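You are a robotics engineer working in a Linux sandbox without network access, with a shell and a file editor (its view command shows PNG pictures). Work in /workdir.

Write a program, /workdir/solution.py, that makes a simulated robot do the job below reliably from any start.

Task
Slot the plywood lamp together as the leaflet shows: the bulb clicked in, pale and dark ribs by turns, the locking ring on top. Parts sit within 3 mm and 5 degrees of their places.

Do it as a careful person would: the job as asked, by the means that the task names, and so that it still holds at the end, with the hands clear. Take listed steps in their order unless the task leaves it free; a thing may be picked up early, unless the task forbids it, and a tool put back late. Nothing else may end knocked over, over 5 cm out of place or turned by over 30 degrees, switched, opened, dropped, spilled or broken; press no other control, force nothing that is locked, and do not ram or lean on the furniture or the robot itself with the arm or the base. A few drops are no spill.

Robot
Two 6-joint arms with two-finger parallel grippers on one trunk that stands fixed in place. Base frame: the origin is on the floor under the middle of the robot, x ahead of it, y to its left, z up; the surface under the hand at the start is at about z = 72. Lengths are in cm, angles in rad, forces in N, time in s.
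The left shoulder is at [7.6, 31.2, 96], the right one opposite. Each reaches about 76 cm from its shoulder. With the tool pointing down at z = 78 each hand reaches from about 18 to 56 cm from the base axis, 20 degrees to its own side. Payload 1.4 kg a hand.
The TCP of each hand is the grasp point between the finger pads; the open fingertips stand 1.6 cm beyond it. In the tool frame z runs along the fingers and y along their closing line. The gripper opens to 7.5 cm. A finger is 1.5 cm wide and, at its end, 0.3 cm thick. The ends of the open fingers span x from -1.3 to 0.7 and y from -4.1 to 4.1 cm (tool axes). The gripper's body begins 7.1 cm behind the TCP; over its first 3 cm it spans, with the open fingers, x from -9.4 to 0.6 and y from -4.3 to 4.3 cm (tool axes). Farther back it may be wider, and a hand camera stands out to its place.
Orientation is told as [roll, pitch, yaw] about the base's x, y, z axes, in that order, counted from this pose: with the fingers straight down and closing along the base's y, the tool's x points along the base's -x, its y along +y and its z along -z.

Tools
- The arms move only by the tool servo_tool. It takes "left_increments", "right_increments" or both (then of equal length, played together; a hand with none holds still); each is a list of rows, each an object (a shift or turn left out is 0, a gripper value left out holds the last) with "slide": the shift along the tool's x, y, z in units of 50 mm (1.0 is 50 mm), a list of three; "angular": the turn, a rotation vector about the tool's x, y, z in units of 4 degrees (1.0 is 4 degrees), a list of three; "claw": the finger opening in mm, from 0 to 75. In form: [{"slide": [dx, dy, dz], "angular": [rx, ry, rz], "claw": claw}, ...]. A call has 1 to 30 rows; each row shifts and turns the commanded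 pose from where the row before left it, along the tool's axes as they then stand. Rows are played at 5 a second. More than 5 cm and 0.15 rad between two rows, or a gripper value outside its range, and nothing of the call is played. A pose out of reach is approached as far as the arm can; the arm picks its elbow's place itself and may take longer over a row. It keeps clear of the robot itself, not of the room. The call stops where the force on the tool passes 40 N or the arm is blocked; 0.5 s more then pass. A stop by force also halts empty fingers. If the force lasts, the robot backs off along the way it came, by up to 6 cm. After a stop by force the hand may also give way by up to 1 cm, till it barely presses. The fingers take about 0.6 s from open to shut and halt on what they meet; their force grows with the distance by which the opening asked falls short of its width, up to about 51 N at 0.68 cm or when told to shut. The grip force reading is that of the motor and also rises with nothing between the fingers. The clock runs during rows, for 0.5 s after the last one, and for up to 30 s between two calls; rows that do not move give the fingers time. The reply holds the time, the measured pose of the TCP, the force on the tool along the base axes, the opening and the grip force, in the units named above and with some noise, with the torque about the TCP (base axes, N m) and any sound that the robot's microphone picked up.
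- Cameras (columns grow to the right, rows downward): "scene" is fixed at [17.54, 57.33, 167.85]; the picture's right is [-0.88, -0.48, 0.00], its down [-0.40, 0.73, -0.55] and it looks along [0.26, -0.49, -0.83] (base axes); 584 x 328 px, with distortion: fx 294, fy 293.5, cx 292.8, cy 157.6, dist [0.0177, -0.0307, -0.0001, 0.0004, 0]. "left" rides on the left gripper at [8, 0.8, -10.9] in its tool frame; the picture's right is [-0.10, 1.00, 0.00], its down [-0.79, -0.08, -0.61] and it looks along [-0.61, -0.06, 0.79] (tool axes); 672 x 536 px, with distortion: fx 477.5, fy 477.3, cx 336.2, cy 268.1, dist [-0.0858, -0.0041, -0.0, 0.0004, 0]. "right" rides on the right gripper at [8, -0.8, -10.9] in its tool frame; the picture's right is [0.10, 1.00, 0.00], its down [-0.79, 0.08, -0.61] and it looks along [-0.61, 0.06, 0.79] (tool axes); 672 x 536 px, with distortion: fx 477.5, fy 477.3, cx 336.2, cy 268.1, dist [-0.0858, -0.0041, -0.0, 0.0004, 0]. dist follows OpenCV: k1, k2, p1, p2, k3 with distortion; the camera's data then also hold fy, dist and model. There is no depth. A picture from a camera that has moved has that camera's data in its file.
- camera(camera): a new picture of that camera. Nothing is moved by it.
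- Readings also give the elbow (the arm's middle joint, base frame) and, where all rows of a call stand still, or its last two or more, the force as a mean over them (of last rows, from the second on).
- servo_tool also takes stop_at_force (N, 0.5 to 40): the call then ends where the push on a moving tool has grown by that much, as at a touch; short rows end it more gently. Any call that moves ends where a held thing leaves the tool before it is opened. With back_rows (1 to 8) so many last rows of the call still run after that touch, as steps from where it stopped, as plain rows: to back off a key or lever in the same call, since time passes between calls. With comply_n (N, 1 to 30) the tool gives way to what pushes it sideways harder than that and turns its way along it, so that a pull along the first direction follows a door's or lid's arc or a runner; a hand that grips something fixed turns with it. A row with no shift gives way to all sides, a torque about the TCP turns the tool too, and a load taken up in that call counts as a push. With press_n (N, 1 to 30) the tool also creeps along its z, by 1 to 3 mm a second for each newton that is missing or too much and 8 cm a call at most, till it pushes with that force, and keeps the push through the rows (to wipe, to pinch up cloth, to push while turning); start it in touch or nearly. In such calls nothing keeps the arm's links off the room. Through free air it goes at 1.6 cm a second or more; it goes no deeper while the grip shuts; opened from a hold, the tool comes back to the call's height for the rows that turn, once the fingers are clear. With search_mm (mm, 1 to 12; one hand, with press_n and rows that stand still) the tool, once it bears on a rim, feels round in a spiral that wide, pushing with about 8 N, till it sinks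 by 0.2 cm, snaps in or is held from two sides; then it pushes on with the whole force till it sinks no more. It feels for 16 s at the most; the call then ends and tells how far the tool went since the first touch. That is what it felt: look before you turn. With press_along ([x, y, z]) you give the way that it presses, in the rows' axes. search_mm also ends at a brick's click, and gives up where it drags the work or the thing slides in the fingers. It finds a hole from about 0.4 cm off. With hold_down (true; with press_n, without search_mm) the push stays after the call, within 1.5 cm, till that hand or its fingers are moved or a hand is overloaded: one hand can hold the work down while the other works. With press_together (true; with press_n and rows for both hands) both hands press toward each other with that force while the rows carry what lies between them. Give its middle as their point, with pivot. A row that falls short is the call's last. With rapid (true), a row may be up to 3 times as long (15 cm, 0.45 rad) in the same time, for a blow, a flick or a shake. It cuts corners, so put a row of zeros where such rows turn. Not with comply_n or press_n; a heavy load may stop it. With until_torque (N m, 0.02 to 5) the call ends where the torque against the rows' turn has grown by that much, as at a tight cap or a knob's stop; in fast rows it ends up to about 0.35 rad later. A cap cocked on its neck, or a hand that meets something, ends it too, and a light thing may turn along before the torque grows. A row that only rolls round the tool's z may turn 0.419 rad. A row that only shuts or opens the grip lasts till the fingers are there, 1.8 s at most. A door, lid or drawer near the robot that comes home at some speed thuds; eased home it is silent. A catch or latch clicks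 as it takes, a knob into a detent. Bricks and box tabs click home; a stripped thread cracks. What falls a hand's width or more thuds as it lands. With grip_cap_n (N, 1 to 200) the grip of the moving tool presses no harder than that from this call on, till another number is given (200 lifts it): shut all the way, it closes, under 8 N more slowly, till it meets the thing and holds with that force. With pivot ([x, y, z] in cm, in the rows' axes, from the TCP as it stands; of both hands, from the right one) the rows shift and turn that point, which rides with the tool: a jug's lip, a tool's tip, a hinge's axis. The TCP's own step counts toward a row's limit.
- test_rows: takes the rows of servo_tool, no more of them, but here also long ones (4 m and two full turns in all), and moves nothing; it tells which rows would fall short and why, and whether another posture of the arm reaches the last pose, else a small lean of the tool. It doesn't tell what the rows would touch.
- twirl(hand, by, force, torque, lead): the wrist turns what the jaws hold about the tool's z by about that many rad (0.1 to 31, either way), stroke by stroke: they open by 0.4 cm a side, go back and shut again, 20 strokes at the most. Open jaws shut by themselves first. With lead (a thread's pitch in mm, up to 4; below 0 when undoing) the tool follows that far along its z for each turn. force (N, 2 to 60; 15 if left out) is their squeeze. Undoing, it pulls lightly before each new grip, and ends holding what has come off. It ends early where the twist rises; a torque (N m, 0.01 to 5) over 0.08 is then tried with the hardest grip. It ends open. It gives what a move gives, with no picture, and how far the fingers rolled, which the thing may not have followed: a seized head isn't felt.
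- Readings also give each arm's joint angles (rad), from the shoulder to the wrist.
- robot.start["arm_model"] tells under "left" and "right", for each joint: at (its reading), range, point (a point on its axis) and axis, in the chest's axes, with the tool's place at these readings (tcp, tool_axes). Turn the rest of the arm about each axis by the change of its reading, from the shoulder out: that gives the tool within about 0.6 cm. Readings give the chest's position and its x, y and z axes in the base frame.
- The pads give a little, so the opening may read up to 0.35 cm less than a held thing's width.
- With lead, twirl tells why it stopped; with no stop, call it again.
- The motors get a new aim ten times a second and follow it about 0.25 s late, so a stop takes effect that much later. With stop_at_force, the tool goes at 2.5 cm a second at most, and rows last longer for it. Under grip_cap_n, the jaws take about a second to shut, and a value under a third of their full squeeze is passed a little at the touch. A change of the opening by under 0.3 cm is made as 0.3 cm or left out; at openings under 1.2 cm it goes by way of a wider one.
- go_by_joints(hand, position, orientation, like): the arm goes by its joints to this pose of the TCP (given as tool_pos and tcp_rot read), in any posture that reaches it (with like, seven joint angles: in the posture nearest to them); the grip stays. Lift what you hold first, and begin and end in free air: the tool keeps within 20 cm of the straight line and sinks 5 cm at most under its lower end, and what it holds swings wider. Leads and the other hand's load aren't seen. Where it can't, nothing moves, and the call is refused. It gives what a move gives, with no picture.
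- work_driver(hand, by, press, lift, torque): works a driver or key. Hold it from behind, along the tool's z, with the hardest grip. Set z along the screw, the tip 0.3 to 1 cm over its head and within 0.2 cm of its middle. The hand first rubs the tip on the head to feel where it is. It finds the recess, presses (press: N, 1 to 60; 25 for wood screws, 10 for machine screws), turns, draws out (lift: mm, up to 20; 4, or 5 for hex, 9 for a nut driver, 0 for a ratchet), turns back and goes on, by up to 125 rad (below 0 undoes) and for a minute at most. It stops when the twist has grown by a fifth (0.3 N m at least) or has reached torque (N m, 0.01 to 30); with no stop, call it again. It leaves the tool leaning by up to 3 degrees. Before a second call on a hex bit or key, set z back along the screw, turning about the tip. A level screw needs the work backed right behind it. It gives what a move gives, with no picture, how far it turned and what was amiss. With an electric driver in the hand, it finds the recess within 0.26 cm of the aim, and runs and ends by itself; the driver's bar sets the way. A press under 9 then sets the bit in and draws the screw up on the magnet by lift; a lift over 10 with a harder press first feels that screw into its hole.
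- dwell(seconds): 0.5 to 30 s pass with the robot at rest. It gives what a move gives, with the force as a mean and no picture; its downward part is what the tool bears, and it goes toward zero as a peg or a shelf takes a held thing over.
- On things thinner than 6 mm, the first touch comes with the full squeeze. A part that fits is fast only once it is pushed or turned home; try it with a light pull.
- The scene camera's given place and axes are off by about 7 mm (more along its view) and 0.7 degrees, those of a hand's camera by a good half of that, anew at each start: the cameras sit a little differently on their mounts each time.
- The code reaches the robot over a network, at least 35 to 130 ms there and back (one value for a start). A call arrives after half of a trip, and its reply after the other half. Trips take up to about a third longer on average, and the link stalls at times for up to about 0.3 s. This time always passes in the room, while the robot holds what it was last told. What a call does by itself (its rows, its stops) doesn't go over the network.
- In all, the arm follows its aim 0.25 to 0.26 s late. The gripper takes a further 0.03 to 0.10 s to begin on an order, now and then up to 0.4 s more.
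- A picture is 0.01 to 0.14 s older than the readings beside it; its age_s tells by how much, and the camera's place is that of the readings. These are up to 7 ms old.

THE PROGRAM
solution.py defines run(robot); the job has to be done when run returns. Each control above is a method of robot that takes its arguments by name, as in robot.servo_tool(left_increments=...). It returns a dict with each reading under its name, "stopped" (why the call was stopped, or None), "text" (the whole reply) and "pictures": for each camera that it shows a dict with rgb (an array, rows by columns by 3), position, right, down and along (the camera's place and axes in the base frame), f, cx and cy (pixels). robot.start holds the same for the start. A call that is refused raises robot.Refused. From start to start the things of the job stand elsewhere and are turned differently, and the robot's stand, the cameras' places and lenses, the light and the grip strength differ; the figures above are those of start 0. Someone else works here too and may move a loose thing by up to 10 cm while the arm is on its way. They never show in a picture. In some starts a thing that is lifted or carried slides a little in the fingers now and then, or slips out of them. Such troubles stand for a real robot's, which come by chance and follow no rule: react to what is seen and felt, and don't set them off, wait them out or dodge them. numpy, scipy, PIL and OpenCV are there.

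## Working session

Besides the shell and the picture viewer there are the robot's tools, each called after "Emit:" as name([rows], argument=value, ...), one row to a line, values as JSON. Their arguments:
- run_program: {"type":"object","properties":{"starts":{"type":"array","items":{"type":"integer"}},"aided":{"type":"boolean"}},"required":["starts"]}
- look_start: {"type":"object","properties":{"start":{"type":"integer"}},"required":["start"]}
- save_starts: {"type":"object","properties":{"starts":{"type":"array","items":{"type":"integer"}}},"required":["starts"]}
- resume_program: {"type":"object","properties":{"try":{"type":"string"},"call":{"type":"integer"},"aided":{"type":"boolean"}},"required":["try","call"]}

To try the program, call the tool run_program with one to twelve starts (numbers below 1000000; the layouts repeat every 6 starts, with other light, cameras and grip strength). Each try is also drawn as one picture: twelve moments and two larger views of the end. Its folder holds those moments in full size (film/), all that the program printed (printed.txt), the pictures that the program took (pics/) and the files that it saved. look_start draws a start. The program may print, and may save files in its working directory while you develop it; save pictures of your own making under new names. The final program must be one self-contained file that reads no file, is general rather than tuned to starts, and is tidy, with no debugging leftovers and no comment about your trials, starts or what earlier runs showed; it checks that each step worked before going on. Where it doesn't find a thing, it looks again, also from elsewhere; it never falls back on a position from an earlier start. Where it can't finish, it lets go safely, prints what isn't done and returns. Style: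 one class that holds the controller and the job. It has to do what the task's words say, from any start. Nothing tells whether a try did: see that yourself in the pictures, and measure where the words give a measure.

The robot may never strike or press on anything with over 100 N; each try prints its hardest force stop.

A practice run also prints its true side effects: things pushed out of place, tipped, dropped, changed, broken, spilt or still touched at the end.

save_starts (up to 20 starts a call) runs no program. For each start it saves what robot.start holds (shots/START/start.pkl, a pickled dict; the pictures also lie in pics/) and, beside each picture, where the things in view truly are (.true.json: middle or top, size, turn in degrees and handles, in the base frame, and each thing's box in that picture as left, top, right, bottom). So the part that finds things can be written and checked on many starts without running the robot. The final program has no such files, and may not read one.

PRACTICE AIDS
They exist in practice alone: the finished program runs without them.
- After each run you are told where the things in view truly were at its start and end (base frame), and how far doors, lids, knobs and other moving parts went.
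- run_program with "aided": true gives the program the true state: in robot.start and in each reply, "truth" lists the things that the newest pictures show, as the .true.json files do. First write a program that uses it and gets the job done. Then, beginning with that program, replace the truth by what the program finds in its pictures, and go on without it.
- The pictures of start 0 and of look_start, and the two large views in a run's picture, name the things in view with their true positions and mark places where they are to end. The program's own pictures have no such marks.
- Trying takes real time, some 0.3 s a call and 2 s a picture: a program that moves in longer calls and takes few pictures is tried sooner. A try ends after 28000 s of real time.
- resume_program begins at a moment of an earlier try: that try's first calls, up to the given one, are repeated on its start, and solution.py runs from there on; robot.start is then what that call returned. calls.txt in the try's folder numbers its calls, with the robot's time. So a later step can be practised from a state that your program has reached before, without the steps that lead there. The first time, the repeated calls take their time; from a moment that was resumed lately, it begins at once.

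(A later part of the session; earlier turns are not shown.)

```bash
cd /workdir && cat dev/p3_parts.py dev/p4_ctl.py
```

```text
# ------------------------------------------------------------------ the parts' shapes (cm)

FOOT_RADIUS, FOOT_HEIGHT = 9.5, 2.4
RECESS_RADIUS, RECESS_DEPTH, PIN_TOP = 2.52, 1.4, -0.55
SLOT_INNER, SLOT_OUTER, SLOT_WIDTH = 5.39, 8.41, 0.42
BULB_RADIUS, BULB_HEIGHT = 1.4, 4.7
TUBE_RADIUS, TUBE_BORE, TUBE_LENGTH = 2.5, 2.15, 16.0
WHEEL_RADIUS, WHEEL_DISC, WHEEL_PLUG = 6.5, 0.6, 0.8
KNOB_RADIUS, KNOB_HEIGHT = 1.08, 2.0
RING_OUTER, RING_INNER, RING_THICKNESS = 8.3, 6.67, 0.6
RACK_HEIGHT, RACK_PITCH = 2.0, 3.6
RACK_BACK, RACK_FRONT, RACK_END = 3.6, 10.52, 11.15
RIB_THICKNESS = 0.4
# A rib's corners as distance from the lamp's axis and height above the foot.
RIB_TAB = [(5.2, 0), (5.4, 0), (5.4, -1.3), (5.6, -1.5), (8.2, -1.5), (8.4, -1.3), (8.4, 0), (9.1, 0)]
RIB_BODY = [(9.1, 0), (9.85, 2.2), (10.22, 4.4), (10.3, 6.7), (9.97, 9.3), (9.27, 12), (7.93, 15.75), (6.6, 15.75),
            (6.6, 16.6), (6.1, 17.4), (5.2, 17.4), (5.2, 13.5), (6.15, 11.5), (6.95, 9.2), (7.3, 7), (7.1, 5.2),
            (6.3, 2.5), (5.2, 0)]
AROUND = np.arange(0, 360, 6.0)


def finger_outline(opening):
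    """Silhouette of both fingers in the tool's frame."""
    one = placed(shift(y=opening / 2), np.vstack([
        line((0.56, 0.335, 1.27), (0.57, 0.69, -0.8), 10, EY), line((0.61, 0.59, -0.83), (0.635, 1.85, -3.9), 10, EY),
        line((-0.36, 0.02, 1.61), (0.57, 0.03, 1.63), 8, -EY), line((-3.29, 0.09, -1.47), (-0.55, 0, 1.62), 10, -EY)]))
    return np.vstack([one, placed(pose_of(axes=np.diag([1, -1, 1])), one)])


def finger_solids(opening):
    corners = np.array([(0.65, 0, 1.65), (0.65, 0.35, 1.65), (-0.6, 0, 1.65), (0.7, 0, -7), (0.7, 2.7, -5.8),
                        (-8.3, 0, -6), (-8.3, 2.5, -6)]) + [0, opening / 2, 0]
    return [corners, corners * [1, -1, 1]]


def hand_solids(opening):
    body = [(x, y, z) for x in (-9.4, 0.8) for y in (-4.5, 4.5) for z in (-7, -10)]
    wrist = [(x, y, z) for x in (-8.5, -0.3) for y in (-4.5, 4.5) for z in (-10, -27)]
    camera = [(x, y, z) for x in (0, 10.3) for y in (-2.3, 2.3) for z in (-10.3, -13.8)]
    return finger_solids(opening) + [np.array(box, float) for box in (body, wrist, camera)]


def cylinder(radius, low, high):
    heights = np.linspace(low, high, int((high - low) / 2.5) + 2)
    return np.vstack([arc(radius, height, AROUND[::3], 1)[:, :3] for height in heights])


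def foot_outline(eye, slots=range(12), recess=True):
    """The foot's frame lies in the middle of its top face, x along slot 0."""
    half = SLOT_WIDTH / 2
    slot = np.vstack([line((SLOT_INNER, half, 0), (SLOT_OUTER, half, 0), 7, EY),
                      line((SLOT_INNER, -half, 0), (SLOT_OUTER, -half, 0), 7, -EY),
                      arc(SLOT_INNER, 0, [0], -1), arc(SLOT_OUTER, 0, [0], 1)])
    near = np.array([heading(angle) @ eye > FOOT_RADIUS + 1 for angle in AROUND])
    far = np.array([heading(angle) @ eye < FOOT_RADIUS - 1 for angle in AROUND])
    pieces = [placed(spin(30 * k), slot) for k in slots]
    pieces += [arc(FOOT_RADIUS, 0, AROUND[near], -1), arc(FOOT_RADIUS, 0, AROUND[far], -1, PALE)]
    return np.vstack(pieces + [arc(RECESS_RADIUS, 0, AROUND[::2], 1)] * recess)


def flanks(radius, low, high, eye, count, layer=EITHER):
    """The two sides of an upright cylinder's silhouette."""
    half = np.degrees(np.arccos(min(radius / np.hypot(*eye[:2]), 1)))
    outs = [heading(bearing(eye) + half), heading(bearing(eye) - half)]
    return np.vstack([line(radius * out + low * EZ, radius * out + high * EZ, count, out, layer) for out in outs])


def bulb_outline(eye):
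    """The bulb's frame lies in the middle of its underside."""
    middle = (BULB_HEIGHT - BULB_RADIUS) * EZ
    distance = np.linalg.norm(eye - middle)
    toward, side = (eye - middle) / distance, heading(bearing(eye) + 90)
    angles = np.radians(np.arange(-84, 85, 7.0))[:, None]
    out = np.cos(angles) * np.cross(toward, side) + np.sin(angles) * side
    lean = BULB_RADIUS / distance
    dome = np.c_[middle + BULB_RADIUS * (lean * toward + np.sqrt(1 - lean ** 2) * out), np.cross(toward, out), -out,
                 np.full(len(out), PALE)]
    return np.vstack([dome, arc(BULB_RADIUS, 2.95, bearing(eye) + np.arange(-70, 71, 7), -1, WARM)])


def bulb_base_outline(eye):
    """What shows of a bulb between the fingers."""
    return np.vstack([flanks(BULB_RADIUS, 0, 1.5, eye, 5),
                      arc(BULB_RADIUS - 0.03, 0, bearing(eye) + np.arange(-60, 61, 5), 1, EITHER)])


def tube_outline(eye):
    """The tube's frame lies in the middle of its upper end."""
    pieces = [flanks(TUBE_RADIUS, -TUBE_LENGTH + 0.3, -0.3, eye, 20),
              arc(TUBE_RADIUS, -TUBE_LENGTH, bearing(eye) + np.arange(-60, 61, 10), 1, EITHER)]
    if eye[2] > 0.2 * np.hypot(*eye[:2]):
        return np.vstack(pieces + [arc(TUBE_RADIUS, 0, AROUND[::2], -1), arc(TUBE_BORE, 0, AROUND[::2], 1)])
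    return np.vstack(pieces + [arc(TUBE_RADIUS, 0, bearing(eye) + np.arange(-60, 61, 10), 1, EITHER)])


def wheel_outline(eye):
    """The wheel's frame lies in the middle of its disc's top face, x along notch 0."""
    notch = [arc(5.15, 0, [0], -1, EITHER)]
    for side in (1, -1):
        notch += [line((5.15, 0.23 * side, 0), (6.08, 0.23 * side, 0), 3, side * EY, EITHER),
                  line((6.08, 0.23 * side, 0), (6.48, 0.45 * side, 0), 1, side * EY, EITHER)]
    notch = np.vstack(notch)
    pieces = [placed(spin(30 * k), notch) for k in range(12)]
    for k in range(12):
        layer = BRIGHT if heading(30 * k + 15) @ eye > WHEEL_RADIUS + 2 else PALE
        pieces.append(arc(WHEEL_RADIUS, 0, 30 * k + np.arange(7, 24, 4), -1, layer))
    return np.vstack(pieces + [flanks(KNOB_RADIUS, 0.2, KNOB_HEIGHT - 0.4, eye, 4, BRIGHT),
                               arc(KNOB_RADIUS, 0, bearing(eye) + np.arange(-60, 61, 20), 1)])


def ring_outline(eye):
    """The ring's frame lies in the middle of its top face."""
    nearness = np.array([heading(angle) @ eye for angle in AROUND])
    return np.vstack([arc(RING_OUTER, 0, AROUND[nearness < RING_OUTER], -1, WARM),
                      arc(RING_OUTER, 0, AROUND[nearness > RING_OUTER + 4], -1),
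                      arc(RING_INNER, 0, AROUND[nearness > RING_INNER], 1, WARM),
                      arc(RING_INNER, 0, AROUND[nearness < RING_INNER - 4], 1)])


def rib_outline(eye, tab=False):
    """A rib's frame is that of the foot with the rib in slot 0; a rack's that of a rib in its middle."""
    half, pieces = RIB_THICKNESS / 2, []
    corners = np.insert(RIB_TAB[:-1] * tab + RIB_BODY, 1, 0, axis=1).astype(float)
    for start, end in zip(corners, corners[1:]):
        out = np.cross(EY, end - start)
        count = int(np.linalg.norm(end - start) / 0.4 + 0.5)
        for side in (1, -1):
            faces_eye, face_shows = out @ (eye - start) > 0, side * eye[1] > half
            if faces_eye or face_shows:
                brighter = side * EY if faces_eye else out
                pieces.append(line(start + side * half * EY, end + side * half * EY, count, brighter))
    for corner in corners[[4, 5] if tab else [0]]:
        ray = (corner - eye)[[0, 2]]
        if not tab or (ray[1] / ray[0] > 1) == (corner[0] < 8.3):
            pieces.append(line(corner - 0.15 * EY, corner + 0.15 * EY, 4, -EZ))
    return np.vstack(pieces)


def rack_place(index):
    return shift(y=RACK_PITCH * (index - 2.5))


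def rack_outline(eye, ribs=range(6)):
    pieces = [line((RACK_FRONT, -RACK_END, 0), (RACK_FRONT, RACK_END, 0), 40, -EX),
              line((RACK_BACK, -RACK_END, 0), (RACK_BACK, RACK_END, 0), 30, EX, WARM)]
    for side in (1, -1):
        corner = np.array([RACK_FRONT, side * RACK_END, 0])
        pieces.append(line((RACK_BACK, side * RACK_END, 0), corner, 16, -side * EY, WARM))
        pieces.append(line(corner, corner - RACK_HEIGHT * EZ, 6, side * EY))
    for index in ribs:
        place = rack_place(index)
        pieces.append(placed(place, rib_outline(eye - place[:3, 3])[::3]))
    return np.vstack(pieces)


RIB_SOLIDS = [np.array([(r, y, h) for r, h in piece for y in (-0.2, 0.2)])
              for piece in (RIB_TAB[1:-1], RIB_BODY[:4] + RIB_BODY[-4:], RIB_BODY[3:-3])]
RIB_AREA = cv2.dilate(cv2.fillPoly(np.zeros((220, 120), np.uint8), [np.int32(np.add(RIB_BODY, [0, 2]) * 10)], 1),
                      np.ones((4, 4)))  # in mm, from 2 cm under the foot's top


def in_sight(points, eye, slots, core):
    """Which points (foot's frame) are hidden neither by ribs in `slots` nor by the cylinders of `core`."""
    rays = eye - points + 1e-6
    hidden = np.zeros(len(points), bool)
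    for slot in slots:
        axes = spin(30 * slot)[:3, :3]
        starts, ways = points @ axes, rays @ axes
        for side in (-0.25, 0.25):
            share = (side - starts[:, 1]) / ways[:, 1]
            spots = 10 * (starts + share[:, None] * ways + 2 * EZ)
            across = RIB_AREA[np.clip(spots[:, 2], 0, 219).astype(int), np.clip(spots[:, 0], 0, 119).astype(int)]
            hidden |= (share > 0) & (share < 1) & (across > 0)
    for radius, low, high in core:
        first, last = np.sort(np.clip(([[low], [high]] - points[:, 2]) / rays[:, 2], 0.01, 1), axis=0)
        nearest = np.clip(-(points * rays)[:, :2].sum(1) / (rays[:, :2] ** 2).sum(1), first, last)
        hidden |= (last > first) & (np.hypot(*(points + nearest[:, None] * rays)[:, :2].T) < radius + 0.15)
    return ~hidden


def lamp_outline(eye, slots, core):
    """The foot, and the lower ends of the ribs that stand in it."""
    foot = foot_outline(eye, [slot for slot in range(12) if slot not in slots], recess=len(core) < 2)
    pieces = [foot[in_sight(foot[:, :3], eye, slots, core)]]
    for slot in slots:
        place = spin(30 * slot)
        own_eye = eye @ place[:3, :3]
        side = np.sign(own_eye[1])
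        rib = np.vstack([rib_outline(own_eye), line((5.3, 0.2 * side, 0), (9, 0.2 * side, 0), 7, side * EY)])
        rib = placed(place, rib[rib[:, 2] < 4.5])
        pieces.append(rib[in_sight(rib[:, :3], eye, set(slots) - {slot}, core)])
    return np.vstack(pieces)


# Ways to rub a part about on the rim of its seat: strokes through sways, in the part's frame.
SPIRAL = [[-0.5 * EZ]] + [[k / 16 * heading(45 * k), (k + 1) / 16 * heading(45 * k + 45)] for k in range(3, 24, 2)]
ACROSS = [[-0.7 * EZ], [1.3 * EY], [-1.3 * EY], [-EZ], [-1.2 * EZ]]

# What is known of each kind of part.
#   level: the height of its frame where it lies at first
#   slack, yaws, least: how it is fitted to pictures there; held_...: the same between the fingers
#   grip: the tool's pose in its frame; opening, width: of the fingers before and while they hold it
#   seat: the height of its frame above the foot in the lamp; hover: how far above that it is brought
#   tip: its point that touches first; depth: how far it sinks from there
#   push, strokes: how it seeks its seat; home: the forces that press it home
BULB = SimpleNamespace(
    name="bulb", outline=bulb_outline, solids=[cylinder(BULB_RADIUS, 0, BULB_HEIGHT)], level=TABLE,
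    slack=(0.5, 0.5, 0.15, 0.1, 0.1, 0.01), yaws=(0,), least=25,
    held_outline=bulb_base_outline, held_slack=(0.2, 0.2, 0.5, 2, 2, 0.01),
    grip=tool_at((0, 0, 3.2), 0, 10), opening=4.5, width=2.7, seat=-RECESS_DEPTH, hover=4.0,
    tip=0 * EZ, depth=0.85, push=2.5, strokes=SPIRAL, home=(5, 10, 15, 20, 25, 30))
TUBE = SimpleNamespace(
    name="tube", outline=tube_outline, solids=[cylinder(TUBE_RADIUS, -TUBE_LENGTH, 0)], level=TABLE + TUBE_LENGTH,
    slack=(0.5, 0.5, 0.5, 0.7, 0.7, 0.01), yaws=(0,), least=30,
    held_outline=tube_outline, held_slack=(0.5, 0.5, 0.7, 2, 2, 0.01),
    grip=tool_at((0, 0, -4), 0, 45), opening=7.5, width=4.9, seat=TUBE_LENGTH - RECESS_DEPTH, hover=7.4,
    tip=-TUBE_LENGTH * EZ, depth=RECESS_DEPTH, push=2.0, strokes=SPIRAL, home=(3, 4, 6))
WHEEL = SimpleNamespace(
    name="wheel", outline=wheel_outline, level=TABLE + WHEEL_DISC + WHEEL_PLUG,
    solids=[cylinder(WHEEL_RADIUS, -WHEEL_DISC, 0), cylinder(KNOB_RADIUS, 0, KNOB_HEIGHT)],
    slack=(0.5, 0.5, 0.5, 1, 1, 3), yaws=range(-12, 13, 6), least=60,
    held_outline=wheel_outline, held_slack=(0.5, 0.5, 0.7, 3, 3, 3),
    grip=tool_at((0, 0, 2.0), 0, 18), opening=4.2, width=2.05, seat=TUBE.seat + WHEEL_DISC, hover=4.0,
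    tip=-(WHEEL_DISC + WHEEL_PLUG) * EZ, depth=WHEEL_PLUG, push=1.5, strokes=SPIRAL, home=(3, 4))
RIB = SimpleNamespace(
    name="rib", solids=RIB_SOLIDS, level=TABLE + RACK_HEIGHT, slack=(1, 1, 0.7, 1, 1, 3), least=45,
    held_outline=lambda eye: rib_outline(eye, tab=True), held_slack=(0.5, 0.06, 0.5, 0.4, 3, 0.5),
    grip=tool_at((9.4, 0, 6.3), 180, 45), opening=1.6, width=0.35, seat=0.0, hover=3.2,
    tip=np.array([6.9, 0, -1.5]), depth=1.5, push=1.5, strokes=ACROSS, home=(3, 4, 6))
RING = SimpleNamespace(
    name="ring", outline=ring_outline, solids=[cylinder(RING_OUTER, -RING_THICKNESS, 0)], level=TABLE + 1.6,
    slack=(0.5, 0.5, 0.5, 1, 1, 0.01), yaws=(0,), least=40,
    held_outline=ring_outline, held_slack=(0.5, 0.5, 0.7, 3, 3, 0.01),
    grip=tool_at((-0.5, 7.485, 0.45), 0, 22), opening=3.4, width=1.55, seat=15.75 + RING_THICKNESS, hover=5.0)
KINDS = {kind.name: kind for kind in (BULB, TUBE, WHEEL, RING)}
CORE = [(BULB_RADIUS, 0, 3.3), (TUBE_RADIUS, 0, TUBE.seat), (WHEEL_RADIUS, TUBE.seat, WHEEL.seat)]


def spot_foot(view):
    """Find the bare foot by its slots, even if the camera's pose is off by some degrees."""
    grey = view.layers[BRIGHT]
    ground = cv2.morphologyEx(grey, cv2.MORPH_CLOSE, np.ones((15, 15)))
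    dark = ((grey < 0.6 * ground) & (ground > 90) & (view.free > 0)).astype(np.uint8)
    middles, ends = [], []
    for contour in cv2.findContours(dark, cv2.RETR_LIST, cv2.CHAIN_APPROX_NONE)[0]:
        if 20 < len(contour) < 300:
            rays = cv2.undistortPoints(contour.astype(float), view.lens, view.dist)[:, 0]
            rays = np.c_[rays, np.ones(len(rays))] @ view.pose[:3, :3].T
            spots = view.pose[:3, 3] + rays * (TABLE + FOOT_HEIGHT - view.pose[2, 3]) / np.minimum(rays[:, 2:], -0.05)
            middle = spots.mean(0)
            axes = np.linalg.svd(spots - middle, full_matrices=False)[2]
            length, width = np.ptp((spots - middle) @ axes[:2].T, axis=0)
            if 2.2 < length < 4.2 and width < 0.9:
                middles += [middle, middle]
                ends += [middle + 6.9 * axes[0], middle - 6.9 * axes[0]]
    if not ends:
        return None
    middles, ends = np.array(middles), np.array(ends)
    close = np.linalg.norm(ends[:, None] - ends, axis=2) < 2.0
    members = close[close.sum(1).argmax()]
    if members.sum() < 5:
        return None
    centre, middles = ends[members].mean(0), middles[members]
    angles = np.radians([bearing(middle - centre) for middle in middles])
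    yaw = np.angle(np.exp(12j * angles).sum()) / 12
    model = np.array([6.9 * heading(30 * k) for k in np.round((angles - yaw) * 6 / np.pi)])
    guess, target = pose_of(centre) @ spin(np.degrees(yaw)), project(view, middles)
    change = least_squares(lambda x: np.r_[(project(view, carry(guess @ step_of(x), model)) - target).ravel(), 8 * x[3:]],
                           np.zeros(6), loss="soft_l1").x
    result = fit([view], foot_outline, guess @ step_of(change), (3, 3, 3, 8, 8, 8), (6, 4, 3, 2, 2))
    return result.pose if result.share > 0.6 and result.hits > 90 else None


Trouble = RuntimeError


class LampBuilder:
    """Drives both arms, keeps track of the parts and builds the lamp.

    Poses are true poses in the base frame; `told` marks what the robot itself reports."""

    def __init__(self, robot):
        self.robot = robot
        self.reply = robot.start
        self.chain = {hand: chain_of(robot.start, hand) for hand in HANDS}
        self.faults = {hand: np.zeros(10) for hand in HANDS}
        self.command = {hand: self.told(hand) for hand in HANDS}
        self.told_mount = {hand: inverse(self.told(hand)) @ camera_pose(robot.start["pictures"][hand]) for hand in HANDS}
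        self.mount = dict(self.told_mount)
        self.lead = np.eye(4)  # by how much the working hand is aimed beyond its goal, against friction
        self.foot = shift(42, 0, TABLE + FOOT_HEIGHT)
        self.first_foot = self.foot
        self.loose = {}  # where each part that is still to be picked was last seen, by name
        self.racks = {}  # on each hand's side: its pose, and its ribs from the lamp outward
        self.core = []  # bulb, tube and wheel as far as they are fitted
        self.slots = []  # of the foot, that hold a rib

    # -------------------------------------------------------------- moving

    def told(self, hand):
        return pose_of(self.reply[hand + "_tool_pos"],
                       Rotation.from_euler("xyz", self.reply[hand + "_tcp_rot"]).as_matrix() @ TOOL_DOWN)

    def joints(self, hand):
        return np.array(self.reply[hand + "_joint angles"])[JOINTS]

    def opening(self, hand):
        return self.reply[hand + "_width"]

    def flex(self, hand, joints=None):
        return flex(self.chain[hand], self.joints(hand) if joints is None else joints, self.faults[hand])

    def tool(self, hand):
        """Where the tool is."""
        return self.told(hand) @ self.flex(hand)

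    def aim(self, hand):
        """Where the tool is told to be."""
        return self.command[hand] @ self.flex(hand)

    def command_for(self, hand, goal, joints):
        """The command that brings the tool to a true pose, its joint angles and their margin."""
        for _ in range(3):
            command = goal @ inverse(self.flex(hand, joints))
            joints, margin = solve_joints(self.chain[hand], command, joints)
        return command, joints, margin

    def margin(self, hand, goal):
        """How easily the hand reaches a pose (rad from a joint limit; negative: not at all)."""
        return self.command_for(hand, goal, solve_joints(self.chain[hand], goal)[0])[2]

    def rows_for(self, hand, path, step, twist):
        """Servo rows along straight legs through the poses of `path`, and the commands they reach."""
        rows, commands = [], []
        start, command, joints = self.aim(hand), self.command[hand], self.joints(hand)
        for goal in path:
            leg = gap(start, goal)
            count = int(np.ceil(max(np.linalg.norm(leg[:3]) / step, np.linalg.norm(leg[3:]) / np.radians(twist), 1e-3)))
            for k in range(1, count + 1):
                target, joints, margin = self.command_for(hand, between(start, goal, k / count), joints)
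                if margin < 0.005:
                    return None, None
                change, command = gap(command, target), target
                rows.append({"slide": list(change[:3] / 5), "angular": list(np.degrees(change[3:]) / 4)})
                commands.append(command)
            start = goal
        return rows, commands

    def move(self, hand, path, step=3.0, twist=6.0, claw=None, rest=0, **options):
        """Follow a path at `step` cm and `twist` degrees a row; False if it was not played to its end."""
        rows, commands = self.rows_for(hand, path, step, twist)
        if rows is None:
            return False
        if claw is not None:
            rows[0]["claw"] = 10 * claw
        rows, commands = rows + [{}] * rest, commands + commands[-1:] * rest
        for k in range(0, len(rows), 30):
            self.reply = self.robot.servo_tool(**{hand + "_increments": rows[k:k + 30]}, **options)
            self.command[hand] = commands[k:k + 30][-1]
            if self.reply["stopped"] or "out of reach" in self.reply["text"]:
                self.command[hand] = self.told(hand)
                return False
        return True

    def reaches(self, hand, path):
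        """Whether the robot would play a path to its end."""
        rows = self.rows_for(hand, path, 12, 30)[0]
        return rows is not None and "would fall short" not in self.robot.test_rows(**{hand + "_increments": rows[:30]})["text"]

    def follow(self, hand, path, step=3.0, twist=6.0, claw=None):
        if not self.move(hand, path, step, twist, claw, rest=1):
            raise Trouble(f"the {hand} hand was kept from its goal")

    def go(self, hand, goal, claw):
        """Take an empty hand to a pose, passing over all parts."""
        if self.aim(hand)[2, 3] < CLEAR - 1:
            self.follow(hand, [raised(self.aim(hand))])
        self.follow(hand, [raised(goal), goal], claw=claw)
        lag = gap(self.told(hand), self.command[hand])
        if np.linalg.norm(lag[:3]) > 0.8 or np.linalg.norm(lag[3:]) > 0.025:  # count was lost at a stop
            self.command[hand] = self.told(hand)

    def creep(self, hand, path, step=0.4, twist=1.5):
        self.follow(hand, [self.lead @ goal for goal in path], step, twist)

    def approach(self, hand, stages, step=0.5):
        """Go through poses one by one, making up for the lag seen at each."""
        self.lead = np.eye(4)
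        for stage, gain in zip(stages, (1.0, 0.8, 0.6, 0.6, 0.6)):
            self.creep(hand, [stage], step, 2.0)
            tool = self.tool(hand)
            self.lead = between(tool, stage, gain) @ inverse(tool) @ self.lead

    def pushing(self, hand, goal, point, force):
        """The aim with which the soft arm, held at `goal`, pushes with `force` (N) at `point`."""
        joints = self.joints(hand)
        pose, points, axes = forward(self.chain[hand], joints)
        torques = np.cross(axes, point - points) @ force / 100
        return forward(self.chain[hand], joints + torques / STIFFNESS)[0] @ inverse(pose) @ goal

    def grip(self, hand, opening, force=200):
        self.reply = self.robot.servo_tool(**{hand + "_increments": [{"claw": 10 * opening}]}, grip_cap_n=force)
        return self.opening(hand)

    # -------------------------------------------------------------- looking

    def look(self, hand):
        view = view_of(self.robot.camera(camera=hand)["pictures"][hand])
        view.hand, view.joints, view.opening = hand, self.joints(hand), self.opening(hand)
        view.other = [carry(self.tool(OTHER[hand]), solid) for solid in hand_solids(self.opening(OTHER[hand]))]
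        return self.place_view(view)

    def place_view(self, view):
        """Give a view its true pose and mask both hands, by the present calibration."""
        hand = view.hand
        view.tool = view.told @ inverse(self.told_mount[hand]) @ self.flex(hand, view.joints)
        view.pose = view.tool @ self.mount[hand]
        view.free = np.ones_like(view.free)
        view.free[GRIPPER_ROW:] = 0
        return covered(view, view.other + [carry(view.tool, solid) for solid in finger_solids(view.opening)], 5)

    def viewpoint(self, hand, target, yaw, tilt, distance, angle=24.0, roll=0.0):
        """Tool pose above all parts that shows `target` at `angle` degrees from the fingers' direction."""
        axes = tool_at((0, 0, 0), yaw, tilt) @ spin(roll, EX)
        sight = carry(axes, [-np.sin(np.radians(angle)), 0, np.cos(np.radians(angle))])
        pose = pose_of(target) @ axes @ pose_of(-self.mount[hand][:3, 3])
        return pose_of(-sight * max(distance, (pose[2, 3] - CLEAR) / sight[2])) @ pose

    def calibrate_mount(self, hand, views):
        """Where the camera sits on the hand, from the fingers' silhouette."""
        brightest = np.minimum(np.max([view.layers[BRIGHT] for view in views], axis=0), 130)
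        blend = SimpleNamespace(**{**vars(views[0]), "layers": (brightest, 0 * brightest), "pose": np.eye(4),
                                   "free": np.ones_like(views[0].free)})
        outline = placed(inverse(self.told_mount[hand]), finger_outline(blend.opening))
        result = fit([blend], lambda eye: outline, np.eye(4), (0.3, 0.3, 0.5, 0.2, 0.2, 0.2), (40, 25, 15, 8, 4, 2, 2))
        if result.share < 0.6:
            raise Trouble(f"the {hand} camera does not show its fingers")
        self.mount[hand] = self.told_mount[hand] @ inverse(result.pose)

    def calibrate_arms(self, sightings):
        """Both arms' joint offsets and sag, from sightings (view, foot in the camera's frame)."""
        def foot_from(view, relative, faults):
            hand = view.hand
            bend = flex(self.chain[hand], view.joints, faults[HANDS.index(hand)])
            return view.told @ inverse(self.told_mount[hand]) @ bend @ self.mount[hand] @ relative

        def misses(x):
            foot, faults = first @ shift(x[20], x[21]) @ spin(x[22]), x[:20].reshape(2, 10)
            errors = np.array([gap(foot, foot_from(*sighting, faults)) for sighting in sightings])
            return np.r_[(errors / [0.12, 0.12, 0.12, 0.004, 0.004, 0.004]).ravel(), x[:20] / spread]

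        def unturned(view, relative):
            yaw = bearing((inverse(first) @ foot_from(view, relative, none))[:2, 0])
            return view, relative @ spin(wrap(yaw, 30) - yaw)

        spread, none = np.tile(np.radians([1.5, 3, 3, 4, 3, 4, 2, 1.5, 1.5, 1.5]), 2), np.zeros((2, 10))
        first = upright(foot_from(*sightings[0], none), TABLE + FOOT_HEIGHT)
        sightings = [unturned(*sighting) for sighting in sightings]
        result = least_squares(misses, np.zeros(23), x_scale=np.r_[spread, 1, 1, 1])
        self.faults = dict(zip(HANDS, result.x[:20].reshape(2, 10)))
        self.foot = first @ shift(*result.x[20:22]) @ spin(result.x[22])
        return np.abs(result.fun[:-20]).max()

    def circle_foot(self, hand):
        """Look at the foot from several sides, above all parts; returns the views and sightings."""
        views, sightings = [], []
        for yaw, tilt, roll, angle in ((40, 12, 0, 22), (5, 12, 0, 22), (15, 25, 12, 18), (40, 30, 0, 14),
                                       (70, 20, -10, 18), (80, 12, 0, 22), (40, 18, 0, 30)):
            goal = self.viewpoint(hand, self.foot[:3, 3], -SIDE[hand] * yaw, tilt, 20, angle, SIDE[hand] * roll)
            if self.move(hand, [goal], claw=7.5, rest=1):
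                views.append(self.look(hand))
                foot = spot_foot(views[-1])
                if foot is not None:
                    sightings.append((views[-1], inverse(views[-1].pose) @ foot))
                    self.foot = upright(foot, TABLE + FOOT_HEIGHT)
        return views, sightings

    def park(self, hand):
        self.go(hand, tool_at((30, 42 * SIDE[hand], CLEAR + 2), 0, 10), 7.5)

    def calibrate(self):
        """Learn both arms' faults from pictures of the foot; returns these pictures."""
        views, sightings = [], []
        self.park("right")
        for hand in HANDS:
            own_views, own_sightings = self.circle_foot(hand)
            if len(own_sightings) < 3:
                raise Trouble(f"the {hand} camera does not find the lamp's foot")
            self.calibrate_mount(hand, own_views)
            views, sightings = views + own_views, sightings + own_sightings
            self.park(hand)
        self.calibrate_arms(sightings)
        self.first_foot = self.foot
        return [self.place_view(view) for view in views]

    def locate(self, view, outline_of, guess, slack, radius=0.0, yaws=(0,)):
        """Fit a thing to a view, after a search round the guess if a radius is given."""
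        starts = search(view, outline_of, guess, radius, yaws) if radius else [guess]
        return max((fit([view], outline_of, start, slack) for start in starts), key=lambda result: result.hits)
```

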